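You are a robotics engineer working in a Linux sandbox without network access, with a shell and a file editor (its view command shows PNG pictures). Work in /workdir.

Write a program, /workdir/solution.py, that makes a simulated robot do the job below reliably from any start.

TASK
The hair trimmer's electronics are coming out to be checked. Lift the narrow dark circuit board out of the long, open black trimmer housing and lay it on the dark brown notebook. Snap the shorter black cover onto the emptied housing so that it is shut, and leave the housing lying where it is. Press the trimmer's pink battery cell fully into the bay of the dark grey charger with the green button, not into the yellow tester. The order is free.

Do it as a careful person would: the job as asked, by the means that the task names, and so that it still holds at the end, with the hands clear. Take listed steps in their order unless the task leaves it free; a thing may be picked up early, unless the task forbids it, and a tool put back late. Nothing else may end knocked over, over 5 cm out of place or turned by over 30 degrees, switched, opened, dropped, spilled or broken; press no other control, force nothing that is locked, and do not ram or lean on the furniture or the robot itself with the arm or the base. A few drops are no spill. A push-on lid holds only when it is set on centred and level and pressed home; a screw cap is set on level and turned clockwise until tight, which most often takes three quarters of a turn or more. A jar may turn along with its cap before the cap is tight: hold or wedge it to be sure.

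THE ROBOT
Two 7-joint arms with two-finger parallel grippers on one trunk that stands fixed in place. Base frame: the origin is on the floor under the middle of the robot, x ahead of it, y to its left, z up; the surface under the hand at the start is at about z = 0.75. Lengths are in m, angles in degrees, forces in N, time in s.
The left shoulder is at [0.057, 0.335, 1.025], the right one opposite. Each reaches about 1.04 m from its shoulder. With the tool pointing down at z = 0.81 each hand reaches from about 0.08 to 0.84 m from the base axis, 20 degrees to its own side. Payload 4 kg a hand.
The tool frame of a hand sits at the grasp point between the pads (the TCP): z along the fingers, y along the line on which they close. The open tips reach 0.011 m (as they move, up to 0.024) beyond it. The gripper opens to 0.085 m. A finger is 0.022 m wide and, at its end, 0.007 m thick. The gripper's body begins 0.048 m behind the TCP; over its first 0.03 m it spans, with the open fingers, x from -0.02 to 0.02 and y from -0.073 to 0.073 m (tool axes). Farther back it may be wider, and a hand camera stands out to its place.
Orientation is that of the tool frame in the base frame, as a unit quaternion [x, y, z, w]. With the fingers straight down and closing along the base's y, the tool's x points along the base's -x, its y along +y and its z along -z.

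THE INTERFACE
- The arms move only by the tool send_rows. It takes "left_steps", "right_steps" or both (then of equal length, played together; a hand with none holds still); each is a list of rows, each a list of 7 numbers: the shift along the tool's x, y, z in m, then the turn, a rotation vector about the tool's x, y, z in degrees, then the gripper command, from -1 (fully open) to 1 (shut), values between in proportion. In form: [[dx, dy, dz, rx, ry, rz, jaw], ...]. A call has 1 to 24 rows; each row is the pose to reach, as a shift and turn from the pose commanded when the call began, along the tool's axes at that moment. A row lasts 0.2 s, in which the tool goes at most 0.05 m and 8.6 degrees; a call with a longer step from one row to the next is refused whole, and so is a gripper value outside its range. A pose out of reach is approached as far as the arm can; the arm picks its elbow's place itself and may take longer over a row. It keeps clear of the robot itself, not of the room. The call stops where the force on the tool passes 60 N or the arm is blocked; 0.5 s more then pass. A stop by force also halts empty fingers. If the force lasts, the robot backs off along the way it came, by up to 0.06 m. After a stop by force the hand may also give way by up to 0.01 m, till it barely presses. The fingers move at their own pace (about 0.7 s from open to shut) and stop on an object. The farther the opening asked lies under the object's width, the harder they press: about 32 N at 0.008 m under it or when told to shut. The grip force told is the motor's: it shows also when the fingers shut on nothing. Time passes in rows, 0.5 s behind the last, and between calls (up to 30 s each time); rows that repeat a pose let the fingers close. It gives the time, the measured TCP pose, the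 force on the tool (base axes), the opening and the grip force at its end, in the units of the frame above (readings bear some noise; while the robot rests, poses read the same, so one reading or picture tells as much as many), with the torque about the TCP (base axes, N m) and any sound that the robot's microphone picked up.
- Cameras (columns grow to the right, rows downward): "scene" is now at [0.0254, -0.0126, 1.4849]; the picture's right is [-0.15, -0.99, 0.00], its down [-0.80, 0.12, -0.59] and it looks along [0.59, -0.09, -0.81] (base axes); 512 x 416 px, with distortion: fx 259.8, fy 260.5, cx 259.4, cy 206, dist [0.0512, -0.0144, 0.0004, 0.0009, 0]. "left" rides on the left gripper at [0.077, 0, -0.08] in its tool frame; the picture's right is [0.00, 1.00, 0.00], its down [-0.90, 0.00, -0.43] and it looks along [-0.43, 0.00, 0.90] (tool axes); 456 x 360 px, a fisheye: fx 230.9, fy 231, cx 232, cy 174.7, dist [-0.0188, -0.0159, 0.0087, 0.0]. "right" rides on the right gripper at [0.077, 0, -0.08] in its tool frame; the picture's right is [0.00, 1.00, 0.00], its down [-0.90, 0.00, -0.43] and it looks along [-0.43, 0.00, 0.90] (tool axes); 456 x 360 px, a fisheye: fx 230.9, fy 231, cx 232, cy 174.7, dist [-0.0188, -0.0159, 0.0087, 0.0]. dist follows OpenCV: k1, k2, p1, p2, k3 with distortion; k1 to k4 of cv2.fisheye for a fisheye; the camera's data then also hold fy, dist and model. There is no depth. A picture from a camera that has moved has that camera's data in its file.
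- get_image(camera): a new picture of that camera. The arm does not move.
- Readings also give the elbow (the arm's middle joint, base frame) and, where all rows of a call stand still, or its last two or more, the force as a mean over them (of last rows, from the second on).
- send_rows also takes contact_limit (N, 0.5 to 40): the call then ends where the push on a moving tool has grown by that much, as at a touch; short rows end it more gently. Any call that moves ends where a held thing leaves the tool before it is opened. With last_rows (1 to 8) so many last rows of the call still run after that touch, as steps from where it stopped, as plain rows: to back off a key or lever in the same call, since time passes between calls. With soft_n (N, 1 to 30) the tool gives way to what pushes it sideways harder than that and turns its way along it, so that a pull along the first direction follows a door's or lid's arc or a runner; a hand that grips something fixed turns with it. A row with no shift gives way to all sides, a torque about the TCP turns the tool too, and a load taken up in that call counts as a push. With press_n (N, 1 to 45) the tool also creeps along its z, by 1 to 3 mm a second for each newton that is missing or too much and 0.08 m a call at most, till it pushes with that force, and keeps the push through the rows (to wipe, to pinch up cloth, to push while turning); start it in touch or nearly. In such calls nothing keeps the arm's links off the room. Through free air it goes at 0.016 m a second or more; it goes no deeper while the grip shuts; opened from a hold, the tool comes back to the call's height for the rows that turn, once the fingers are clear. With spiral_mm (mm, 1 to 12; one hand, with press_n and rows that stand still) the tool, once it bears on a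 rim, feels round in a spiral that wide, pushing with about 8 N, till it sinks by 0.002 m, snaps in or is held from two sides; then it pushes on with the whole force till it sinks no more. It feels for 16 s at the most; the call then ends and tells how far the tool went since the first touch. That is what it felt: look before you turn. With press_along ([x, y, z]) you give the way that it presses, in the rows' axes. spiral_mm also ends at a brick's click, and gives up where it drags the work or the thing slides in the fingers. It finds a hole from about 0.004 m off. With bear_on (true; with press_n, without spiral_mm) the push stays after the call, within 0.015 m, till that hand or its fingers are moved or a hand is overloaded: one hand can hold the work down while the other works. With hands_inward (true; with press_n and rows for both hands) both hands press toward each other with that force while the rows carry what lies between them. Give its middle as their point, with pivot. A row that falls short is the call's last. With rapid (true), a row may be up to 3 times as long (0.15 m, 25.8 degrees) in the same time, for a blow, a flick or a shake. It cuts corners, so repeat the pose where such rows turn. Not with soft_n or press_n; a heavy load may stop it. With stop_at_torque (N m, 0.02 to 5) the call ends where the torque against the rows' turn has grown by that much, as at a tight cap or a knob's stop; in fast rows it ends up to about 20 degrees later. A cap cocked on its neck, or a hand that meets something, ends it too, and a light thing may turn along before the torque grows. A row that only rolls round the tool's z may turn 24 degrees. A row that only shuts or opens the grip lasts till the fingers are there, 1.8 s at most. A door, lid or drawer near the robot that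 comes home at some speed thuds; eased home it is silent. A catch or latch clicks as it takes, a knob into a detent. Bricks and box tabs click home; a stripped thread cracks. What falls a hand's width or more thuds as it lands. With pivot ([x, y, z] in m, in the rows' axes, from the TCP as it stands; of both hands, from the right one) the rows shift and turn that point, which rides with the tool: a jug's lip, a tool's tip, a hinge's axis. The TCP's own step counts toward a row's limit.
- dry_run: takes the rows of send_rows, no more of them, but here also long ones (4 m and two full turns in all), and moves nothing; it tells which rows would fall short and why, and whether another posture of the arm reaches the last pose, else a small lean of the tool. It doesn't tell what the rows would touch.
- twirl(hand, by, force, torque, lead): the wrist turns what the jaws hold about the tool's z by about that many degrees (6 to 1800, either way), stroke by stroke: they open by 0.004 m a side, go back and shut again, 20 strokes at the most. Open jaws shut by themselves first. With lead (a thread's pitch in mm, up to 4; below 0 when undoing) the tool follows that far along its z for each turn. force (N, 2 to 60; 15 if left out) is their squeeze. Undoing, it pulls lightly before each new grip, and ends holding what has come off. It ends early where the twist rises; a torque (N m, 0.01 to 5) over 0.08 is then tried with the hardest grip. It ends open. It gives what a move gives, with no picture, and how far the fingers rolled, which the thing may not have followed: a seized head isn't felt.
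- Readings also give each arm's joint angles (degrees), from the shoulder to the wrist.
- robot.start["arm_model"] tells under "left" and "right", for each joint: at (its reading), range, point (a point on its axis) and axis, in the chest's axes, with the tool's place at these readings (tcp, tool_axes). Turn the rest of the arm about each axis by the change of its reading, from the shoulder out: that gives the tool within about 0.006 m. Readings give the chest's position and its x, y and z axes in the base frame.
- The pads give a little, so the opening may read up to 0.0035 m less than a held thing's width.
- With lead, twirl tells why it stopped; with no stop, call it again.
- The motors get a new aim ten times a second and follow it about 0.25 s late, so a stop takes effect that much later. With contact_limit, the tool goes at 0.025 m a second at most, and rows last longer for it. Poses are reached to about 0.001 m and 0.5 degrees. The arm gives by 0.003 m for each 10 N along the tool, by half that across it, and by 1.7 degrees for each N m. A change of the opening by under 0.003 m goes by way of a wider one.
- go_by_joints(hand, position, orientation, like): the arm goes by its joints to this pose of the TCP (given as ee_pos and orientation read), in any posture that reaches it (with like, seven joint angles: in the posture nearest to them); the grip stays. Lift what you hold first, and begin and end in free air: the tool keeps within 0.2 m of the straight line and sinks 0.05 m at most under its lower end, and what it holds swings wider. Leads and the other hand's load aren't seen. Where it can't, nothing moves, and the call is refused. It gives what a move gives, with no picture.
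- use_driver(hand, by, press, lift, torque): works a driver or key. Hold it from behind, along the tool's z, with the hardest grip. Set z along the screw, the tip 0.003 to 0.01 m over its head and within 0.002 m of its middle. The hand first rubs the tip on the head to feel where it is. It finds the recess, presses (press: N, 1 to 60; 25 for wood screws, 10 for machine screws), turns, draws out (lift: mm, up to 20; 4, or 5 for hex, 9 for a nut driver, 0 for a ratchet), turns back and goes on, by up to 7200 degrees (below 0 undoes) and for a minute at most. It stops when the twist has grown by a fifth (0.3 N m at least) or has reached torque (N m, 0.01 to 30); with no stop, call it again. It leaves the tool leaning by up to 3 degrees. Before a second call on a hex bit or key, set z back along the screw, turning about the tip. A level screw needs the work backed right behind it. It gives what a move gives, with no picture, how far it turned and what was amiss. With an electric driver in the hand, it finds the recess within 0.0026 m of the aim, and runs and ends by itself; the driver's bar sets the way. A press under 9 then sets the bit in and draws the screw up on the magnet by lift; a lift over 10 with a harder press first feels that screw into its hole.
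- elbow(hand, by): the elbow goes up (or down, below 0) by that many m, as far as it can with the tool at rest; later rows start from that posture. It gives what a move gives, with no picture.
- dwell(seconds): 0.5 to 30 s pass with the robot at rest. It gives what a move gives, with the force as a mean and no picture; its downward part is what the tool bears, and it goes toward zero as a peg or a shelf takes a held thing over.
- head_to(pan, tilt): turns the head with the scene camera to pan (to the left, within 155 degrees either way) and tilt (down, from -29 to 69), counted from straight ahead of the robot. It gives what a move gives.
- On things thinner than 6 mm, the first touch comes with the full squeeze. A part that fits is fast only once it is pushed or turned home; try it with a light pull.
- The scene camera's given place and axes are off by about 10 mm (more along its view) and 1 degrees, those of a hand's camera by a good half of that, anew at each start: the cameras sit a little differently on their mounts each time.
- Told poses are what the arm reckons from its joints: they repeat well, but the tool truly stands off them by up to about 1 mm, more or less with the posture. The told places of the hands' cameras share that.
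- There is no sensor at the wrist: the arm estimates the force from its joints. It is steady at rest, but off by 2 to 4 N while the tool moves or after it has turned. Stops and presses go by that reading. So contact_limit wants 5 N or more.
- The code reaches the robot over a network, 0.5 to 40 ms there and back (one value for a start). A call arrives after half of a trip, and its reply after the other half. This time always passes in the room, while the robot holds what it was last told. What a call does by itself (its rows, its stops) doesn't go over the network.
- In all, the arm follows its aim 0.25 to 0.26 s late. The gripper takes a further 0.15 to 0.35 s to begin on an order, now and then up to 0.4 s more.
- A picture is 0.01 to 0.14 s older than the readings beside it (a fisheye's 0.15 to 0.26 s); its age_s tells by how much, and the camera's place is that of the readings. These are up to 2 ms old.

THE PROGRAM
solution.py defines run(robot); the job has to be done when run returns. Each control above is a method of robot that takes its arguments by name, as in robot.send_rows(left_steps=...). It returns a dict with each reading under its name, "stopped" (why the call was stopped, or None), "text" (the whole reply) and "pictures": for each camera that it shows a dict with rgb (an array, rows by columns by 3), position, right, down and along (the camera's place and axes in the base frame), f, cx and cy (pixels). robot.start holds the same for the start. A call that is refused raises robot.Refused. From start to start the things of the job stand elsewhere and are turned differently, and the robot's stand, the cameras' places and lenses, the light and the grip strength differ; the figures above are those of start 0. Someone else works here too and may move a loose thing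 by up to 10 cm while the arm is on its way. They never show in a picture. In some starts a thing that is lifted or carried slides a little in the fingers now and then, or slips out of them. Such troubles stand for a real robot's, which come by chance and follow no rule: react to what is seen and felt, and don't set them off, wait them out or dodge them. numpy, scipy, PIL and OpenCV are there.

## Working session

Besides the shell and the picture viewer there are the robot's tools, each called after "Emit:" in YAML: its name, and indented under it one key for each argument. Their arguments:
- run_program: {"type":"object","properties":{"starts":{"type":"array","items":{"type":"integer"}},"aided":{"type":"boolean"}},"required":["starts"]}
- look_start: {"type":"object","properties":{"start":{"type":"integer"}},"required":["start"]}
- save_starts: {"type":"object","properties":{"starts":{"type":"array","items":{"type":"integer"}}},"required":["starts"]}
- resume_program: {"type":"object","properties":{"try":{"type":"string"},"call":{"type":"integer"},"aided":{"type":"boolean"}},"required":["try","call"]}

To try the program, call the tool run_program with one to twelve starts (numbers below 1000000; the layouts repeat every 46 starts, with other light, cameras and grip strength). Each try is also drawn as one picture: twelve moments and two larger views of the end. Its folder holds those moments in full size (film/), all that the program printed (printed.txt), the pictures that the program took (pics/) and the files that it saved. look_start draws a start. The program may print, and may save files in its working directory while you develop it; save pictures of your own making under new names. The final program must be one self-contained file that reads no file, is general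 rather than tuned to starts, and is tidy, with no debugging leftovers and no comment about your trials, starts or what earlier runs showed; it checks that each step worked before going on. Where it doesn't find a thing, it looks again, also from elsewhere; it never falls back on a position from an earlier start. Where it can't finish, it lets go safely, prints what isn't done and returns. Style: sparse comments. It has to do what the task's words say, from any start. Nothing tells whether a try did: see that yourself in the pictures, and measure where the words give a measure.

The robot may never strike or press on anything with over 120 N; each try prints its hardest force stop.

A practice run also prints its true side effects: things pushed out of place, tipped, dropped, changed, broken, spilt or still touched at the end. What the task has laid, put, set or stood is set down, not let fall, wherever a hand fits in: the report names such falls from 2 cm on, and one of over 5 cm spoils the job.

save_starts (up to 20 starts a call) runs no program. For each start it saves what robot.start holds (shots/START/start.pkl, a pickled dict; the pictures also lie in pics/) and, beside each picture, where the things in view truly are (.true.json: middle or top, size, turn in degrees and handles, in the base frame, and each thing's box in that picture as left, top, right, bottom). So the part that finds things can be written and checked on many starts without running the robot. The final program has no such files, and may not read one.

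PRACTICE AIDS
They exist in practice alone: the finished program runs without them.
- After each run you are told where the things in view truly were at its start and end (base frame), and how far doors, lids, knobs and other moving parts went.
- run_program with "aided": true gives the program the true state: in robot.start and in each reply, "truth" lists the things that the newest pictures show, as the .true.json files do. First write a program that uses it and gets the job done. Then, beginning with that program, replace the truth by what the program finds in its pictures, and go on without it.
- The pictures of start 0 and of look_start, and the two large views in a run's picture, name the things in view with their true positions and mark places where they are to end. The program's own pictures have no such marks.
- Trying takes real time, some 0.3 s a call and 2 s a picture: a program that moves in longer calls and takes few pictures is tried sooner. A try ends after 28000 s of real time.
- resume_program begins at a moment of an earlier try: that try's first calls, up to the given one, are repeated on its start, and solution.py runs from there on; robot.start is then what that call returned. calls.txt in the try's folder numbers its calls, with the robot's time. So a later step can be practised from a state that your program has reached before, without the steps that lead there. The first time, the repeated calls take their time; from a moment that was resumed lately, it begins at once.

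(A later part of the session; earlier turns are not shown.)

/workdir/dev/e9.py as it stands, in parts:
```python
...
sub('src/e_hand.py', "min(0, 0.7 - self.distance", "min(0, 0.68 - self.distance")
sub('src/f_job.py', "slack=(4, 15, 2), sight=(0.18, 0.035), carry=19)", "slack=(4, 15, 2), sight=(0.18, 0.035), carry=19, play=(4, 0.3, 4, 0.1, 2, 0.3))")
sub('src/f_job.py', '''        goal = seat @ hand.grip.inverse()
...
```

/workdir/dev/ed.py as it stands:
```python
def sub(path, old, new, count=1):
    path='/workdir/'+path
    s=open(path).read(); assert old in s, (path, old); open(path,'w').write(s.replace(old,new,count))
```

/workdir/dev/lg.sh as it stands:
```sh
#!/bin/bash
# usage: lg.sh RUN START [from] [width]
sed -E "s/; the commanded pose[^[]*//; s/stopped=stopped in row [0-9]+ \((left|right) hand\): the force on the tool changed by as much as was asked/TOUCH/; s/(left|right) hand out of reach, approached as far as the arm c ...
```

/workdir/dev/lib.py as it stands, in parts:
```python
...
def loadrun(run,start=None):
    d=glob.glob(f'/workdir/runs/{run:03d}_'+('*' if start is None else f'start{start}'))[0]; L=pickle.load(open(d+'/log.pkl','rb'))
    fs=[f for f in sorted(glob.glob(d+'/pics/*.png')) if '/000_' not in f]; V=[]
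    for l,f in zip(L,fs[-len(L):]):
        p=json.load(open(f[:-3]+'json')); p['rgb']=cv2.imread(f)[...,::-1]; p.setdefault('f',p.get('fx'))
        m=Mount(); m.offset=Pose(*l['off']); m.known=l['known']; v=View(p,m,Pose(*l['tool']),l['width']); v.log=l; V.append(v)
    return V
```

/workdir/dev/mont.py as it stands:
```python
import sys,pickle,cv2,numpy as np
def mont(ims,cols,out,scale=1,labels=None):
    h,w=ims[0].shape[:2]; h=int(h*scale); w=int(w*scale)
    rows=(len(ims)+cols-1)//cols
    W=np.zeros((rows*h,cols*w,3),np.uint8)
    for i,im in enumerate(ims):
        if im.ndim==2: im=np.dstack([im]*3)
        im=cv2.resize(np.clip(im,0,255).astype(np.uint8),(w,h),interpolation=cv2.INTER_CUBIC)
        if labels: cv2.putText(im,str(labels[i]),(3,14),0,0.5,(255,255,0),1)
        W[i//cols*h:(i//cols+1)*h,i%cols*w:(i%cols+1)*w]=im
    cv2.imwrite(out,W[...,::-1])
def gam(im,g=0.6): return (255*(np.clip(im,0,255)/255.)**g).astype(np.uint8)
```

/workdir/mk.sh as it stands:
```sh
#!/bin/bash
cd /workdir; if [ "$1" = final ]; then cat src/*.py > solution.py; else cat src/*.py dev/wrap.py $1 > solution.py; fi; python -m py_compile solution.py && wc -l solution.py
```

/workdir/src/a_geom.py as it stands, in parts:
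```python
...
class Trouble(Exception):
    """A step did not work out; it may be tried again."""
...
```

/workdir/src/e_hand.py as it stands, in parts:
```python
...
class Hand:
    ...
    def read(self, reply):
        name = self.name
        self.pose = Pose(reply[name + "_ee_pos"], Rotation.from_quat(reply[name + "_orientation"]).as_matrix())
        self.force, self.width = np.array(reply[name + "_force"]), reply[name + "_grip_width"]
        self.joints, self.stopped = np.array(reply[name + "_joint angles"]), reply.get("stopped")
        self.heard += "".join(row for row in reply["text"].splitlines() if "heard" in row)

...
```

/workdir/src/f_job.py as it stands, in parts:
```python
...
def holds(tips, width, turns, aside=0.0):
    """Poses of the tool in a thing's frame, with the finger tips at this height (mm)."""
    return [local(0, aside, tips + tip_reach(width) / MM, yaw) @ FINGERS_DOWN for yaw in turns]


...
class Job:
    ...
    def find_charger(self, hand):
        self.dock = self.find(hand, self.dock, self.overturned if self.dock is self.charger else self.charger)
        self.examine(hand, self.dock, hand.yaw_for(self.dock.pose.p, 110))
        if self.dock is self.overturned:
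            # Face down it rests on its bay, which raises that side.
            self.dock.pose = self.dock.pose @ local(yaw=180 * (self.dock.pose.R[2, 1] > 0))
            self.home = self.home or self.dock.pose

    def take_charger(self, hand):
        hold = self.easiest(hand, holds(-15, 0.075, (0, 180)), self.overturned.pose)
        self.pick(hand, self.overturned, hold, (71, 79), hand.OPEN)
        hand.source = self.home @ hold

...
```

Emit:
run_program:
  starts: [5,51,143,103]
  aided: true

```text
start 5: the program ran to its end; ended at 545 s after 331 calls; force stops 0; side effects: none; picture: runs/046_start5/film.png
truly, at the start (base frame, m): circuit board middle [0.42, 0.022, 0.76], turned 90.0 degrees; dark notebook middle [0.415, -0.405, 0.755], turned 151.0 degrees; trimmer housing middle [0.42, 0.001, 0.757], turned 90.0 degrees; battery cell middle [0.497, 0.11, 0.757], turned 18.0 degrees; cell charger bay top [0.793, 0.433, 0.767], turned 39.0 degrees; flux brush middle [0.568, -0.103, 0.754], turned -92.0 degrees; flux tin lid middle [0.634, -0.098, 0.768], turned 90.0 degrees; flux tin middle [0.634, -0.098, 0.761], turned 90.0 degrees; computer mouse middle [0.635, -0.2, 0.772], turned 174.0 degrees; contact cleaner nozzle middle [0.634, -0.366, 0.964], slid to -0.0 (shut 0.0, open 0.003); brass wool pot middle [0.634, -0.018, 0.766], turned 90.0 degrees; trimmer cover middle [0.37, 0.151, 0.758], turned 90.0 degrees; cordless soldering iron middle [0.704, -0.05, 0.784], turned 90.0 degrees; stubby screwdriver middle [0.568, -0.26, 0.766], turned 95.0 degrees; trimmer power button middle [0.369, 0.122, 0.761], slid to -0.0 (shut 0.0, open 0.001); circuit board spring contact middle [0.417, 0.003, 0.759], slid to -0.0006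 (shut -0.001, open 0.002)
truly, at the end (base frame, m): circuit board middle [0.42, 0.022, 0.76], turned 90.0 degrees; dark notebook middle [0.415, -0.405, 0.755], turned 151.0 degrees; trimmer housing middle [0.42, 0.001, 0.757], turned 90.0 degrees; battery cell middle [0.795, 0.431, 0.761], turned 50.0 degrees; cell charger bay top [0.793, 0.433, 0.767], turned 50.0 degrees; contact cleaner nozzle middle [0.634, -0.366, 0.964], slid to -0.0 (shut 0.0, open 0.003); notebook cover middle [0.415, -0.405, 0.761], turned to -0.0 degrees (shut 0.0, open 178.0); contact cleaner can middle [0.634, -0.358, 0.853], turned 90.0 degrees; trimmer cover middle [0.37, 0.151, 0.758], turned 90.0 degrees; cell charger plug middle [0.625, 0.477, 0.806], turned 0.0 degrees; stubby screwdriver middle [0.568, -0.26, 0.766], turned 95.0 degrees; trimmer power button middle [0.369, 0.122, 0.761], slid to -0.0 (shut 0.0, open 0.001); stiff cleaning brush middle [0.572, -0.532, 0.754], turned 93.0 degrees; clear tape roll middle [0.632, -0.298, 0.762], turned 90.0 degrees; cell charger cord middle [0.665, 0.41, 0.775]; computer mouse middle [0.635, -0.2, 0.772], turned 174.0 degrees
truly, parts that move: contact cleaner nozzle slides from 0 (shut) to 3 (open) mm: -0 at the start, -0 to -0 on the way, -0 at the end; trimmer power button slides from 0 (shut) to 1 (open) mm: -0 at the start, -0 to -0 on the way, -0 at the end; circuit board spring contact slides from -1 (shut) to 2 (open) mm: -0.6 at the start, -0.6 to -0.6 on the way, -0.6 at the end; notebook cover turns from 0 (shut) to 178 (open) degrees: -0 at the start, -0 to -0 on the way, -0 at the end; motor spring clip slides from -1 (shut) to 1 (open) mm: -0.6 at the start, -0.6 to -0.6 on the way, -0.6 at the end; soldering iron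 button slides from 0 (shut) to 1 (open) mm: -0 at the start, -0 to -0 on the way, -0 at the end; circuit board button slides from 0 (shut) to 0 (open) mm: -0 at the start, -0 to -0 on the way, -0 at the end; cell tester spring contact slides from -1 (shut) to 2 (open) mm: -0.6 at the start, -0.6 to -0.6 on the way, -0.6 at the end
Setback: the overturned charger slipped out of the fingers.
Not done: the cover is not on the housing.

start 51: the program ran to its end; ended at 399 s after 248 calls; force stops 0; side effects: none; picture: runs/046_start51/film.png
truly, at the start (base frame, m): circuit board middle [0.42, 0.022, 0.76], turned 90.0 degrees; dark notebook middle [0.415, -0.405, 0.755], turned 151.0 degrees; trimmer housing middle [0.42, 0.001, 0.757], turned 90.0 degrees; battery cell middle [0.497, 0.11, 0.757], turned 18.0 degrees; cell charger bay top [0.793, 0.433, 0.767], turned 39.0 degrees; flux brush middle [0.568, -0.103, 0.754], turned -92.0 degrees; flux tin lid middle [0.634, -0.098, 0.768], turned 90.0 degrees; contact cleaner nozzle middle [0.634, -0.366, 0.964], slid to -0.0 (shut 0.0, open 0.003); flux tin middle [0.634, -0.098, 0.761], turned 90.0 degrees; computer mouse middle [0.635, -0.2, 0.772], turned 174.0 degrees; stubby screwdriver middle [0.568, -0.26, 0.766], turned 95.0 degrees; brass wool pot middle [0.634, -0.018, 0.766], turned 90.0 degrees; trimmer cover middle [0.37, 0.151, 0.758], turned 90.0 degrees; cordless soldering iron middle [0.704, -0.05, 0.784], turned 90.0 degrees; contact cleaner can middle [0.634, -0.358, 0.853], turned 90.0 degrees; soldering iron stand middle [0.704, -0.078, 0.77], turned 90.0 degrees
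truly, at the end (base frame, m): circuit board middle [0.42, 0.022, 0.76], turned 90.0 degrees; dark notebook middle [0.415, -0.405, 0.755], turned 151.0 degrees; trimmer housing middle [0.42, 0.001, 0.757], turned 90.0 degrees; battery cell middle [0.795, 0.431, 0.761], turned 50.0 degrees; cell charger bay top [0.793, 0.432, 0.767], turned 50.0 degrees; contact cleaner nozzle middle [0.634, -0.366, 0.964], slid to -0.0 (shut 0.0, open 0.003); notebook cover middle [0.415, -0.405, 0.761], turned to -0.0 degrees (shut 0.0, open 178.0); contact cleaner can middle [0.634, -0.358, 0.853], turned 90.0 degrees; trimmer cover middle [0.37, 0.151, 0.758], turned 90.0 degrees; cell charger plug middle [0.625, 0.477, 0.806], turned 0.0 degrees; stubby screwdriver middle [0.568, -0.26, 0.766], turned 95.0 degrees; trimmer power button middle [0.369, 0.122, 0.761], slid to -0.0 (shut 0.0, open 0.001); stiff cleaning brush middle [0.572, -0.532, 0.754], turned 93.0 degrees; clear tape roll middle [0.632, -0.298, 0.762], turned 90.0 degrees; cell charger cord middle [0.665, 0.409, 0.774]; computer mouse middle [0.635, -0.2, 0.772], turned 174.0 degrees
truly, parts that move: contact cleaner nozzle slides from 0 (shut) to 3 (open) mm: -0 at the start, -0 to -0 on the way, -0 at the end; notebook cover turns from 0 (shut) to 178 (open) degrees: -0 at the start, -0 to -0 on the way, -0 at the end; motor spring clip slides from -1 (shut) to 1 (open) mm: -0.6 at the start, -0.6 to -0.6 on the way, -0.6 at the end; trimmer power button slides from 0 (shut) to 1 (open) mm: -0 at the start, -0 to -0 on the way, -0 at the end; circuit board spring contact slides from -1 (shut) to 2 (open) mm: -0.6 at the start, -0.6 to -0.6 on the way, -0.6 at the end; circuit board button slides from 0 (shut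) to 0 (open) mm: -0 at the start, -0 to -0 on the way, -0 at the end; cell tester spring contact slides from -1 (shut) to 2 (open) mm: -0.6 at the start, -0.6 to -0.6 on the way, -0.6 at the end
Not done: the cover is not on the housing.

start 143: the program ran to its end; ended at 745 s after 467 calls; force stops 0; side effects: none; picture: runs/046_start143/film.png
truly, at the start (base frame, m): circuit board middle [0.42, 0.022, 0.76], turned 90.0 degrees; dark notebook middle [0.415, -0.405, 0.755], turned 151.0 degrees; trimmer housing middle [0.42, 0.001, 0.757], turned 90.0 degrees; battery cell middle [0.497, 0.11, 0.757], turned 18.0 degrees; cell charger bay top [0.793, 0.433, 0.767], turned 39.0 degrees; flux brush middle [0.568, -0.103, 0.754], turned -92.0 degrees; flux tin lid middle [0.634, -0.098, 0.768], turned 90.0 degrees; contact cleaner nozzle middle [0.634, -0.366, 0.964], slid to -0.0 (shut 0.0, open 0.003); computer mouse middle [0.635, -0.2, 0.772], turned 174.0 degrees; flux tin middle [0.634, -0.098, 0.761], turned 90.0 degrees; stubby screwdriver middle [0.568, -0.26, 0.766], turned 95.0 degrees; brass wool pot middle [0.634, -0.018, 0.766], turned 90.0 degrees; cordless soldering iron middle [0.704, -0.05, 0.784], turned 90.0 degrees; contact cleaner can middle [0.634, -0.358, 0.853], turned 90.0 degrees; soldering iron stand middle [0.704, -0.078, 0.77], turned 90.0 degrees; clear tape roll middle [0.632, -0.298, 0.762], turned 90.0 degrees
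truly, at the end (base frame, m): circuit board middle [0.42, 0.022, 0.76], turned 90.0 degrees; dark notebook middle [0.415, -0.405, 0.755], turned 151.0 degrees; trimmer housing middle [0.42, 0.001, 0.757], turned 90.0 degrees; battery cell middle [0.794, 0.435, 0.761], turned 53.0 degrees; cell charger bay top [0.792, 0.436, 0.767], turned 53.0 degrees; contact cleaner nozzle middle [0.634, -0.366, 0.964], slid to -0.0 (shut 0.0, open 0.003); notebook cover middle [0.415, -0.405, 0.761], turned to -0.0 degrees (shut 0.0, open 178.0); contact cleaner can middle [0.634, -0.358, 0.853], turned 90.0 degrees; trimmer cover middle [0.37, 0.151, 0.758], turned 90.0 degrees; stubby screwdriver middle [0.568, -0.26, 0.766], turned 95.0 degrees; cell charger plug middle [0.625, 0.477, 0.806], turned 0.0 degrees; trimmer power button middle [0.368, 0.122, 0.761], slid to -0.0 (shut 0.0, open 0.001); stiff cleaning brush middle [0.572, -0.532, 0.754], turned 93.0 degrees; clear tape roll middle [0.632, -0.298, 0.762], turned 90.0 degrees; cell charger cord middle [0.665, 0.41, 0.776]; computer mouse middle [0.635, -0.2, 0.772], turned 174.0 degrees
truly, parts that move: contact cleaner nozzle slides from 0 (shut) to 3 (open) mm: -0 at the start, -0 to -0 on the way, -0 at the end; trimmer power button slides from 0 (shut) to 1 (open) mm: -0 at the start, -0 to -0 on the way, -0 at the end; notebook cover turns from 0 (shut) to 178 (open) degrees: -0 at the start, -0 to -0 on the way, -0 at the end; motor spring clip slides from -1 (shut) to 1 (open) mm: -0.6 at the start, -0.6 to -0.6 on the way, -0.6 at the end; circuit board spring contact slides from -1 (shut) to 2 (open) mm: -0.6 at the start, -0.6 to -0.6 on the way, -0.6 at the end; soldering iron button slides from 0 (shut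) to 1 (open) mm: -0 at the start, -0 to -0 on the way, -0 at the end; circuit board button slides from 0 (shut) to 0 (open) mm: -0 at the start, -0 to -0 on the way, -0 at the end; cell tester spring contact slides from -1 (shut) to 2 (open) mm: -0.6 at the start, -0.6 to -0.6 on the way, -0.6 at the end
Setback: the charger has turned in the fingers.
Setback: the overturned charger slipped out of the fingers.
Not done: the cover is not on the housing.

start 103: the program ran to its end; ended at 356 s after 226 calls; force stops 0; side effects: none; picture: runs/046_start103/film.png
truly, at the start (base frame, m): circuit board middle [0.37, -0.028, 0.76], turned 90.0 degrees; dark notebook middle [0.289, -0.438, 0.755], turned -131.0 degrees; trimmer housing middle [0.37, -0.049, 0.757], turned 90.0 degrees; battery cell middle [0.258, 0.137, 0.757], turned -170.0 degrees; cell charger bay top [0.658, 0.26, 0.764], turned -7.0 degrees; contact cleaner nozzle middle [0.584, -0.416, 0.964], slid to -0.0 (shut 0.0, open 0.003); trimmer cover middle [0.32, 0.101, 0.758], turned 90.0 degrees; flux brush middle [0.518, -0.153, 0.754], turned -92.0 degrees; flux tin lid middle [0.584, -0.148, 0.768], turned 90.0 degrees; flux tin middle [0.584, -0.148, 0.761], turned 90.0 degrees; computer mouse middle [0.585, -0.25, 0.772], turned 174.0 degrees; brass wool pot middle [0.584, -0.068, 0.766], turned 90.0 degrees; stubby screwdriver middle [0.518, -0.31, 0.766], turned 95.0 degrees; cell charger cord middle [0.562, 0.348, 0.772]; cordless soldering iron middle [0.654, -0.1, 0.784], turned 90.0 degrees; contact cleaner can middle [0.584, -0.408, 0.853], turned 90.0 degrees
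truly, at the end (base frame, m): circuit board middle [0.37, -0.028, 0.76], turned 90.0 degrees; dark notebook middle [0.289, -0.438, 0.755], turned -131.0 degrees; trimmer housing middle [0.37, -0.049, 0.757], turned 90.0 degrees; battery cell middle [0.662, 0.258, 0.757], turned -1.0 degrees; cell charger bay top [0.662, 0.26, 0.764], turned -1.0 degrees; contact cleaner nozzle middle [0.584, -0.416, 0.964], slid to -0.0 (shut 0.0, open 0.003); contact cleaner can middle [0.584, -0.408, 0.853], turned 90.0 degrees; notebook cover middle [0.289, -0.438, 0.761], turned to -0.0 degrees (shut 0.0, open 178.0); cell charger plug middle [0.575, 0.427, 0.806], turned 0.0 degrees; stubby screwdriver middle [0.518, -0.31, 0.766], turned 95.0 degrees; cell charger cord middle [0.562, 0.345, 0.768]; clear tape roll middle [0.582, -0.348, 0.762], turned 90.0 degrees; computer mouse middle [0.585, -0.25, 0.772], turned 174.0 degrees; stiff cleaning brush middle [0.522, -0.582, 0.754], turned 93.0 degrees; trimmer cover middle [0.32, 0.101, 0.758], turned 90.0 degrees; flux brush middle [0.518, -0.153, 0.754], turned -92.0 degrees
truly, parts that move: contact cleaner nozzle slides from 0 (shut) to 3 (open) mm: -0 at the start, -0 to -0 on the way, -0 at the end; notebook cover turns from 0 (shut) to 178 (open) degrees: -0 at the start, -0 to -0 on the way, -0 at the end; motor spring clip slides from -1 (shut) to 1 (open) mm: -0.6 at the start, -0.6 to -0.6 on the way, -0.6 at the end; trimmer power button slides from 0 (shut) to 1 (open) mm: -0 at the start, -0 to -0 on the way, -0 at the end; circuit board spring contact slides from -1 (shut) to 2 (open) mm: -0.6 at the start, -0.6 to -0.6 on the way, -0.6 at the end; soldering iron button slides from 0 (shut) to 1 (open) mm: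 -0 at the start, -0 to -0 on the way, -0 at the end; cell tester spring contact slides from -1 (shut) to 2 (open) mm: -0.6 at the start, -0.6 to -0.6 on the way, -0.6 at the end
Not done: the cover is not on the housing.
```

```bash
cd /workdir; for s in 5 51 143 103; do echo == $s; dev/lg.sh 046 $s 9 210 | grep -E "underneath|press|grip over|pick over|Setback|FAILED|left the tool|NO|TOUCH"; done; cd dev; python - <<'E'
from lib import *
import re
ims=[];lab=[]
for s in (5,51,143,103):
    V=loadrun(46,s)
    for m in re.finditer(r'underneath (\w+) v(\d+)',open(f'/workdir/runs/046_start{s}/log.txt').read()):
        ims.append(gam(V[int(m[2])].rgb,0.6)); lab.append(f'{s} {m[1]} v{m[2]}')
mont(ims,4,'a.png',0.85,lab)
E
```

```text
== 5
[98 v20]    left TOUCH[] at (767.7 351.2 780.5) y-141.6 t0.2 j [10.0, 77.0, 61.0, 30.0, -58.0, 87.0, -22.0]
[122 v23] pick overturned charger w0.076 j [2.0, 70.0, 54.0, 49.0, -68.0, 75.0, 2.0]
[123 v23]    left stopped=stopped in row 2 (left hand): the held thing left the tool[] at (777.9 450.4 808.1) y-141.7 t17.4 j [2.0, 70.0, 54.0, 49.0, -68.0, 76.0, 2.0]
[123 v23] send FAILED the overturned charger slipped out of the fingers
Setback: the overturned charger slipped out of the fingers.
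   underneath False v27 [('battery cell', [0.765, 0.353, 0.762], 36.0), ('cell charger bay', [0.804, 0.428, 0.769], 31.0)]
[176 v32]    left TOUCH[] at (767.8 350.9 780.4) y-142.1 t0.2 j [13.0, 82.0, 83.0, 32.0, -80.0, 93.0, -19.0]
[200 v35] pick overturned charger w0.076 j [6.0, 78.0, 77.0, 46.0, -88.0, 84.0, 10.0]
[204 v36]    grip overturned charger (-0.4 0.1 0.5) r[-0.6, 0.1, 179.8] m0.98 w0.076
[207 v37]    grip overturned charger (-0.4 0.1 0.6) r[-0.6, 0.1, 179.8] m0.98 w0.076
[226 v37] press short -4.7 heard ''  806.2:-3 804.9:-2 802.6:-3 801.5:-2 800.6:-1 799.0:-1 797.2:-1 796.4:-2 794.3:-3 793.5:-1 791.5:-3 790.3:-2 789.9:2 789.9:2 789.8:3 789.6:7 789.0:7 788.8:9
[280 v45] press short -2.4 heard ''  816.7:0 814.8:-0 813.8:-1 812.3:-2 810.6:-1 810.0:1 809.7:5 809.5:7 809.4:9 809.3:9 809.2:9 809.0:11 808.9:12 808.8:14 808.6:16 808.5:18 808.6:21
[305 v49] pick overturned charger w0.076 j [8.0, 67.0, 49.0, 56.0, -63.0, 74.0, 11.0]
[309 v49]    left TOUCH[] at (778.4 449.5 785.4) y-141.5 t17.1 j [1.0, 70.0, 50.0, 49.0, -65.0, 72.0, 2.0]
   underneath True v53 [('battery cell', [0.795, 0.431, 0.761], 50.0), ('cell charger bay', [0.793, 0.433, 0.767], 50.0)]
== 51
[104 v22]    left TOUCH[] at (769.3 349.6 782.3) y-141.4 t0.3 j [6.0, 74.0, 40.0, 29.0, -39.0, 83.0, -26.0]
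[127 v25] pick overturned charger w0.0764 j [-4.0, 66.0, 32.0, 48.0, -48.0, 67.0, -4.0]
[131 v26]    grip overturned charger (-1.2 0.5 -0.2) r[0.3, -0.3, 179.7] m0.84 w0.0764
[134 v27]    grip overturned charger (-0.8 0.0 0.0) r[-1.2, -0.3, 179.2] m0.96 w0.0764
[153 v27] press short -5.0 heard ''  806.3:-2 804.7:-2 802.7:-2 801.7:-2 800.6:-1 799.8:-0 798.7:0 797.9:1 793.2:-3 792.6:-3 791.8:-2 790.7:-1 790.4:2 790.2:4 790.2:6 790.0:7 789.8:10
[197 v31] press short -2.9 heard ''  816.5:-0 815.0:-0 813.9:0 811.6:-1 810.5:-1 810.2:0 810.0:2 809.9:3 809.6:5 809.6:7 809.5:8 809.4:10 809.4:12 809.2:12 809.2:15 809.0:16 809.0:18 808.9:21 808.9:22 808.8:24
[222 v35] pick overturned charger w0.076 j [7.0, 65.0, 44.0, 56.0, -58.0, 70.0, 9.0]
[226 v35]    left TOUCH[] at (779.1 449.0 786.0) y-141.8 t16.9 j [-1.0, 69.0, 45.0, 48.0, -60.0, 70.0, 0.0]
   underneath True v39 [('battery cell', [0.795, 0.431, 0.761], 50.0), ('cell charger bay', [0.793, 0.432, 0.767], 50.0)]
== 143
[98 v20]    left TOUCH[] at (768.8 349.2 782.8) y-141.9 t0.4 j [10.0, 77.0, 60.0, 32.0, -58.0, 86.0, -22.0]
[121 v23] pick overturned charger w0.076 j [2.0, 70.0, 54.0, 49.0, -68.0, 75.0, 3.0]
[125 v24]    grip overturned charger (-0.0 0.0 -0.5) r[0.1, -0.1, 180.0] m0.02 w0.0806
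[128 v25]    grip overturned charger (-0.0 0.0 -0.5) r[0.1, -0.1, 180.0] m0.01 w0.0806
Setback: the charger has turned in the fingers.
[134 v25]    left TOUCH[] at (782.2 454.0 806.4) y-141.5 t17.0 j [2.0, 70.0, 54.0, 48.0, -67.0, 74.0, 2.0]
[135 v25]    left TOUCH[] at (783.0 455.4 804.4) y-141.6 t17.1 j [2.0, 70.0, 54.0, 48.0, -67.0, 74.0, 2.0]
   underneath False v29 [('battery cell', [0.778, 0.337, 0.762], 43.0), ('cell charger bay', [0.807, 0.444, 0.768], 41.0)]
[193 v34]    left TOUCH[] at (767.8 351.2 784.0) y-141.5 t0.3 j [12.0, 81.0, 80.0, 30.0, -77.0, 93.0, -20.0]
[194 v34]    left TOUCH[] at (767.9 351.0 783.8) y-141.5 t0.2 j [12.0, 81.0, 80.0, 31.0, -77.0, 93.0, -20.0]
[218 v37] pick overturned charger w0.076 j [4.0, 77.0, 74.0, 45.0, -85.0, 83.0, -1.0]
[220 v37]    left stopped=stopped in row 7 (left hand): the held thing left the tool[] at (756.5 366.1 812.3) y-146.0 t1.6 j [15.0, 77.0, 80.0, 40.0, -74.0, 92.0, -10.0]
[220 v37] send FAILED the overturned charger slipped out of the fingers
Setback: the overturned charger slipped out of the fingers.
   underneath False v54 [('battery cell', [0.766, 0.351, 0.762], 32.0), ('cell charger bay', [0.801, 0.417, 0.767], 33.0)]
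[311 v59]    left TOUCH[] at (768.2 351.9 782.7) y-141.4 t0.5 j [13.0, 86.0, 103.0, 32.0, -99.0, 100.0, -20.0]
[334 v62] pick overturned charger w0.076 j [4.0, 84.0, 95.0, 40.0, -105.0, 96.0, 1.0]
[338 v63]    grip overturned charger (-0.4 -1.0 1.0) r[-6.2, -0.1, -179.8] m0.96 w0.076
[341 v64]    grip overturned charger (-1.0 -0.6 1.0) r[-6.4, -0.2, -179.9] m0.96 w0.076
[360 v64] press short -5.2 heard ''  807.2:-4 805.1:-4 804.2:-4 802.1:-4 801.8:-3 800.4:-3 799.6:-2 798.9:-0 794.3:-4 793.8:-4 792.3:-3 791.3:-2 791.1:0 790.9:2 790.6:4 790.4:5 790.4:8
[407 v69] press short -2.6 heard ''  816.7:1 815.1:1 814.1:1 812.0:1 811.0:1 810.6:3 810.3:4 810.1:6 809.9:8 809.8:9 809.7:10 809.5:13 809.2:14 809.4:16 809.2:18 809.2:19 809.0:21 809.0:23 809.0:24
[437 v75] pick overturned charger w0.076 j [15.0, 78.0, 82.0, 58.0, -92.0, 91.0, 16.0]
[441 v75]    left TOUCH[] at (778.0 450.2 786.0) y-141.4 t16.7 j [6.0, 80.0, 81.0, 50.0, -93.0, 87.0, 4.0]
   underneath True v81 [('battery cell', [0.794, 0.435, 0.761], 53.0), ('cell charger bay', [0.792, 0.436, 0.767], 53.0)]
== 103
[97 v20]    left TOUCH[] at (651.1 212.7 778.3) y172.5 t0.4 j [27.0, 58.0, 33.0, 70.0, -32.0, 61.0, 17.0]
[121 v23] pick overturned charger w0.076 j [7.0, 55.0, 22.0, 71.0, -37.0, 63.0, 33.0]
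[125 v24]    grip overturned charger (-0.6 -0.8 0.1) r[0.5, -0.5, -179.9] m0.92 w0.076
[128 v25]    grip overturned charger (-0.5 -0.8 -0.1) r[0.7, -0.5, -179.9] m0.92 w0.076
[145 v25] press short -3.0 heard ''  799.3:-4 798.1:-4 796.1:-3 795.9:-2 795.6:1 795.4:3 789.7:-2 789.2:-4 788.1:-2 786.5:-2 785.8:0 785.6:2 785.6:4 785.4:5 785.4:8
[180 v28] press short 0.9 heard ''  811.6:-1 810.3:-1 808.4:0 807.2:-0 806.7:2 806.7:3 806.6:6 806.6:8 806.6:11 806.5:13 806.5:15 806.5:17 806.5:18 806.5:21 806.5:22
[202 v32] pick overturned charger w0.076 j [9.0, 57.0, 18.0, 64.0, -31.0, 69.0, 35.0]
[206 v32]    left TOUCH[] at (660.5 282.9 781.8) y172.4 t14.5 j [7.0, 56.0, 20.0, 71.0, -36.0, 61.0, 32.0]
   underneath True v36 [('battery cell', [0.662, 0.258, 0.757], -1.0), ('cell charger bay', [0.662, 0.26, 0.764], -1.0)]
```

View /workdir/dev/a.png

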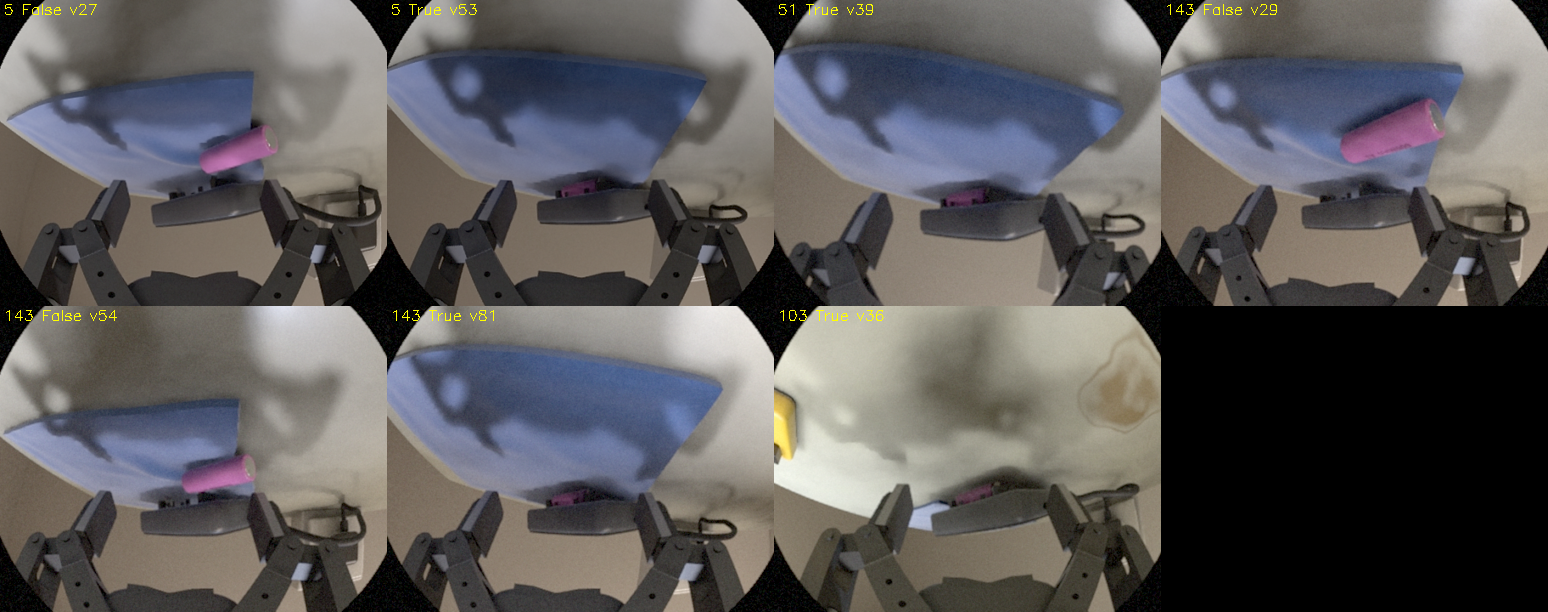

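```bash
cd /workdir/dev; python - <<'E'
from ed import sub
sub('src/f_job.py','holds(-15, 0.075','holds(-18, 0.075')
sub('src/f_job.py','''            # Face down it rests on its bay, which raises that side.
''','''            # Face down it rests on its bay, which raises that side.
            if not 8 < self.dock.pose.tilt < 32:
                raise Trouble("it is not clear how the charger lies")
''')
E
cd ..; mkdir -p keep/src_047; cp src/* keep/src_047/; ./mk.sh; awk 'length>120{print FILENAME": "FNR}' src/*.py; sed -n '/--- handling/,/--- the board/p' src/f_job.py
```

```text
1231 solution.py
    # ------------------------------------------------------------ handling

    def prepare(self, hand):
        (self.right if hand is self.left else self.left).park()
        hand.unwind()
        if not hand.mount.known:
            self.calibrate(hand)
        return hand

    def pick(self, hand, thing, hold, widths, opening):
        hand.opening, thing.astray = opening, True
        hand.travel(thing.pose @ hold @ local(z=-32))
        if not thing.still_there(hand.view()):
            raise Trouble(f"the {thing.name} has been moved")
        goal = thing.pose @ hold
        hand.go(goal @ local(z=-18), 0.01, contact_limit=10)
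        if not hand.move(goal, 0.004, contact_limit=8) and hand.pose.gap(goal)[0] > 0.0025:
            hand.withdraw()
            raise Trouble(f"the fingers met something at the {thing.name}")
        hand.set_opening(0.0, touching=True)
        if not widths[0] < hand.width / MM < widths[1]:
            hand.set_opening(opening, touching=True)
            hand.withdraw()
            raise Trouble(f"the fingers missed the {thing.name}")
        hand.load, hand.grip, hand.held_width, hand.source = thing, hand.pose.inverse() @ thing.pose, hand.width, goal
        hand.grip.p[1], thing.astray = hold.inverse().p[1], False
        hand.go(goal.shifted(0.017 * Z), 0.005)

    def bring(self, hand, target, seat, gaps, within):
        """Brings the held thing over its seat on the target; tells the tool's pose with the thing seated."""
        def goal():
            return target.pose @ seat @ hand.grip.inverse()

        stage = 0
        for _ in range(9):
            hand.travel(goal().shifted(gaps[stage] * target.pose.R[:, 2]))
            if not target.still_there(hand.view(), within):
                self.find(hand, target)
                self.examine(hand, target, goal().yaw)
                stage = 0
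                continue
            shift, angle = hand.pose.gap(goal().shifted(gaps[stage] * target.pose.R[:, 2]))
            if stage == len(gaps) - 1 and shift < within and angle < 1000 * within:
                return goal()
            stage = min(stage + 1, len(gaps) - 1)
        raise Trouble(f"the {hand.load.name} cannot be lined up with the {target.name}")

    def easiest(self, hand, options, *places):
        return min(options, key=lambda hold: max(abs(hand.roll(place @ hold)) for place in places))

    def push_home(self, hand, top, force):
        """Presses with the shut fingers on a point of a thing."""
        goal = top @ self.easiest(hand, holds(0, 0.0, (0, 180)), top)
        hand.opening = 0.0
        hand.travel(goal @ local(z=-20))
        hand.set_opening(0.0)
        hand.press(goal, force, start=8, early=8)
        hand.withdraw()

    # ------------------------------------------------------------ the cell

    def find_cell(self, hand):
        self.find(hand, self.cell)
        self.examine(hand, self.cell, self.cell.pose.yaw)

    def plus_end(self):
        """1 or -1: the end of the cell that shows a nub and a ring, where the other is plain."""
        unevenness = {}
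        for view in self.cell.views:
            end = np.sign(self.cell.pose.inverse()(view.camera.p)[0])
            face = view.patch(self.cell.pose @ local(end * 21.4, pitch=90), np.linspace(-1.5, 2.5, 9),
                              np.linspace(-3, 3, 13))[0]
            unevenness[end] = details(face[..., 1] / view.brightness, 1.2, 3).std()
        return max(unevenness, key=unevenness.get)

    def cell_misfit(self):
        return min(misfit(self.cell, self.charger.pose @ BAY @ local(yaw=yaw)) for yaw in (0, 180))

    def clutter(self, hold, opening):
        """How much of the bench under the open fingers is taken up by something dark."""
        goal, out = self.cell.pose @ hold, opening / 2 / MM + np.arange(16)
        ground = Pose([*goal.p[:2], TABLE], about(Z, goal.yaw))
        greys = [view.patch(ground, np.arange(-12, 13), np.r_[out, -out])[0].mean(axis=2) / view.brightness
                 for view in self.cell.views]
        return np.mean(np.max(greys, axis=0) < 0.45)

    def free_cell(self, hand):
        """Takes a hemmed-in cell wherever there is room for the fingers, and lays it on the open bench."""
        cell = self.cell
        options = [(holds(-3.8, 0.044, (-90, 90), aside), (40, 47), 0.053) for aside in (0, 6, -6)]
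        options += [([local(x) @ hold for hold in holds(-3.8, 0.014, (0, 180))], (11, 17), 0.021)
                    for x in (12, -12, 22, -22)]
        options.sort(key=lambda option: self.clutter(option[0][0], option[2]))
        turns, widths, opening = options[next(self.choices)]
        self.pick(hand, cell, self.easiest(hand, turns, cell.pose), widths, opening)
        hand.source = Pose([*(self.charger.pose.p - 0.14 * X)[:2], hand.source.p[2]], hand.source.R)
        hand.put_back()

    def take_cell(self, hand, place):
        cell = self.cell
        if cell.astray and cell.pose.p[2] < TABLE + 0.02 and self.clutter(FINGERS_DOWN, 0.023) > 0.06:
            self.free_cell(hand)
            self.find_cell(hand)
        if self.plus_end() < 0:
            cell.pose = cell.pose @ local(yaw=180)
        hold = self.easiest(hand, holds(-3.8, 0.014, (0, 180)), cell.pose, place)
        self.pick(hand, cell, hold, (11, 17), 0.023)

    def insert_cell(self, hand):
        charger = self.charger
        self.take_cell(hand, charger.pose @ BAY)
        for _ in range(3):
            goal = self.bring(hand, charger, BAY, [0.024, 0.016], 0.0015)
            if hand.press(goal, 17, start=12, early=99) < 4.5:
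                break
            hand.withdraw(20)
        else:
            raise Trouble("the cell does not go into the bay")
        hand.release(0.022)
        charger.settle([hand.view()])

    def charge_face_up(self, hand):
        cell, charger = self.cell, self.charger
        self.find_cell(hand)
        if self.cell_misfit()[0] > 4:
            self.insert_cell(hand)
        self.push_home(hand, charger.pose @ BAY @ local(z=7), 18)
        self.examine(hand, charger, hand.pose.yaw)
        cell.pose, cell.views = charger.pose @ BAY, []
        cell.settle(charger.views)
        across, height = self.cell_misfit()
        if across > 3 or height > 2.8:
            raise Trouble("the cell is not down in the bay")

    def find_charger(self, hand):
        self.dock = self.find(hand, self.dock, self.overturned if self.dock is self.charger else self.charger)
        self.examine(hand, self.dock, hand.yaw_for(self.dock.pose.p, 110))
        if self.dock is self.overturned:
            # Face down it rests on its bay, which raises that side.
            if not 8 < self.dock.pose.tilt < 32:
                raise Trouble("it is not clear how the charger lies")
            self.dock.pose = self.dock.pose @ local(yaw=180 * (self.dock.pose.R[2, 1] > 0))
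            self.home = self.home or self.dock.pose

    def take_charger(self, hand):
        hold = self.easiest(hand, holds(-18, 0.075, (0, 180)), self.overturned.pose)
        self.pick(hand, self.overturned, hold, (71, 79), hand.OPEN)
        hand.source = self.home @ hold

    def lay_cell_beside_charger(self, hand):
        ground = Pose([*self.home.p[:2], TABLE], about(Z, self.home.yaw))
        spot = min((ground @ local(x, -72, 7) for x in (0, -35, 35, -70, 70)),
                   key=lambda pose: max(hand.distance(pose.p), 0.71))
        self.find_cell(hand)
        self.take_cell(hand, spot)
        hand.travel((spot @ hand.grip.inverse()).shifted(0.012 * Z))
        hand.view()
        hand.lay_down(spot @ hand.grip.inverse())
        self.examine(hand, self.cell, hand.pose.yaw)

    def press_charger_onto_cell(self, hand):
        seat = self.cell.pose @ BAY_FROM_BEHIND.inverse()
        self.take_charger(hand)
        for _ in range(2):
            hand.travel((seat @ hand.grip.inverse()).shifted(0.017 * Z))
            hand.view()
        if not hand.grip_seen:
            raise Trouble("the charger has turned in the fingers")
        hand.press(seat @ hand.grip.inverse(), 12, start=13, early=99)
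        hand.release(hand.OPEN)
        self.find_charger(hand)
        self.push_home(hand, self.overturned.pose @ local(y=-8), 22)
        self.find_charger(hand)

    def cell_is_underneath(self, hand):
        bay = self.overturned.pose @ BAY_FROM_BEHIND
        skew = np.clip(wrap(hand.bearing(bay.p) - bay.yaw - 90), -45, 45)
        view = hand.look(bay.p, bay.yaw + 90 + skew, 0.05, 0.17, -35)
        sleeve = view.patch(bay @ local(y=-5, z=-2, roll=90), np.arange(-18, 19), np.arange(-2, 3))[0]
        return pink(sleeve.reshape(-1, 3) / view.brightness) > 0.5 and bay.tilt < self.home.tilt + 4

    def charge_face_down(self, hand):
        """A charger that its cord keeps face down is pressed onto the cell, and then put back."""
        def in_place():
            shift, angle = self.overturned.pose.gap(self.home)
            return shift < 0.035 and angle < 24

        if in_place() and not (self.cell.pose and self.cell_is_underneath(hand)):
            self.lay_cell_beside_charger(hand)
            self.press_charger_onto_cell(hand)
        if not in_place():
            self.take_charger(hand)
            hand.put_back()
            self.find_charger(hand)
        if not (in_place() and self.cell_is_underneath(hand)):
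            raise Trouble("the charger is not back in its place with the cell in the bay")

    def charge_cell(self):
        hand = self.prepare(self.left)
        self.find_charger(hand)
        if self.dock is self.charger:
            self.charge_face_up(hand)
        else:
            self.charge_face_down(hand)

    # ------------------------------------------------------------ the board
```

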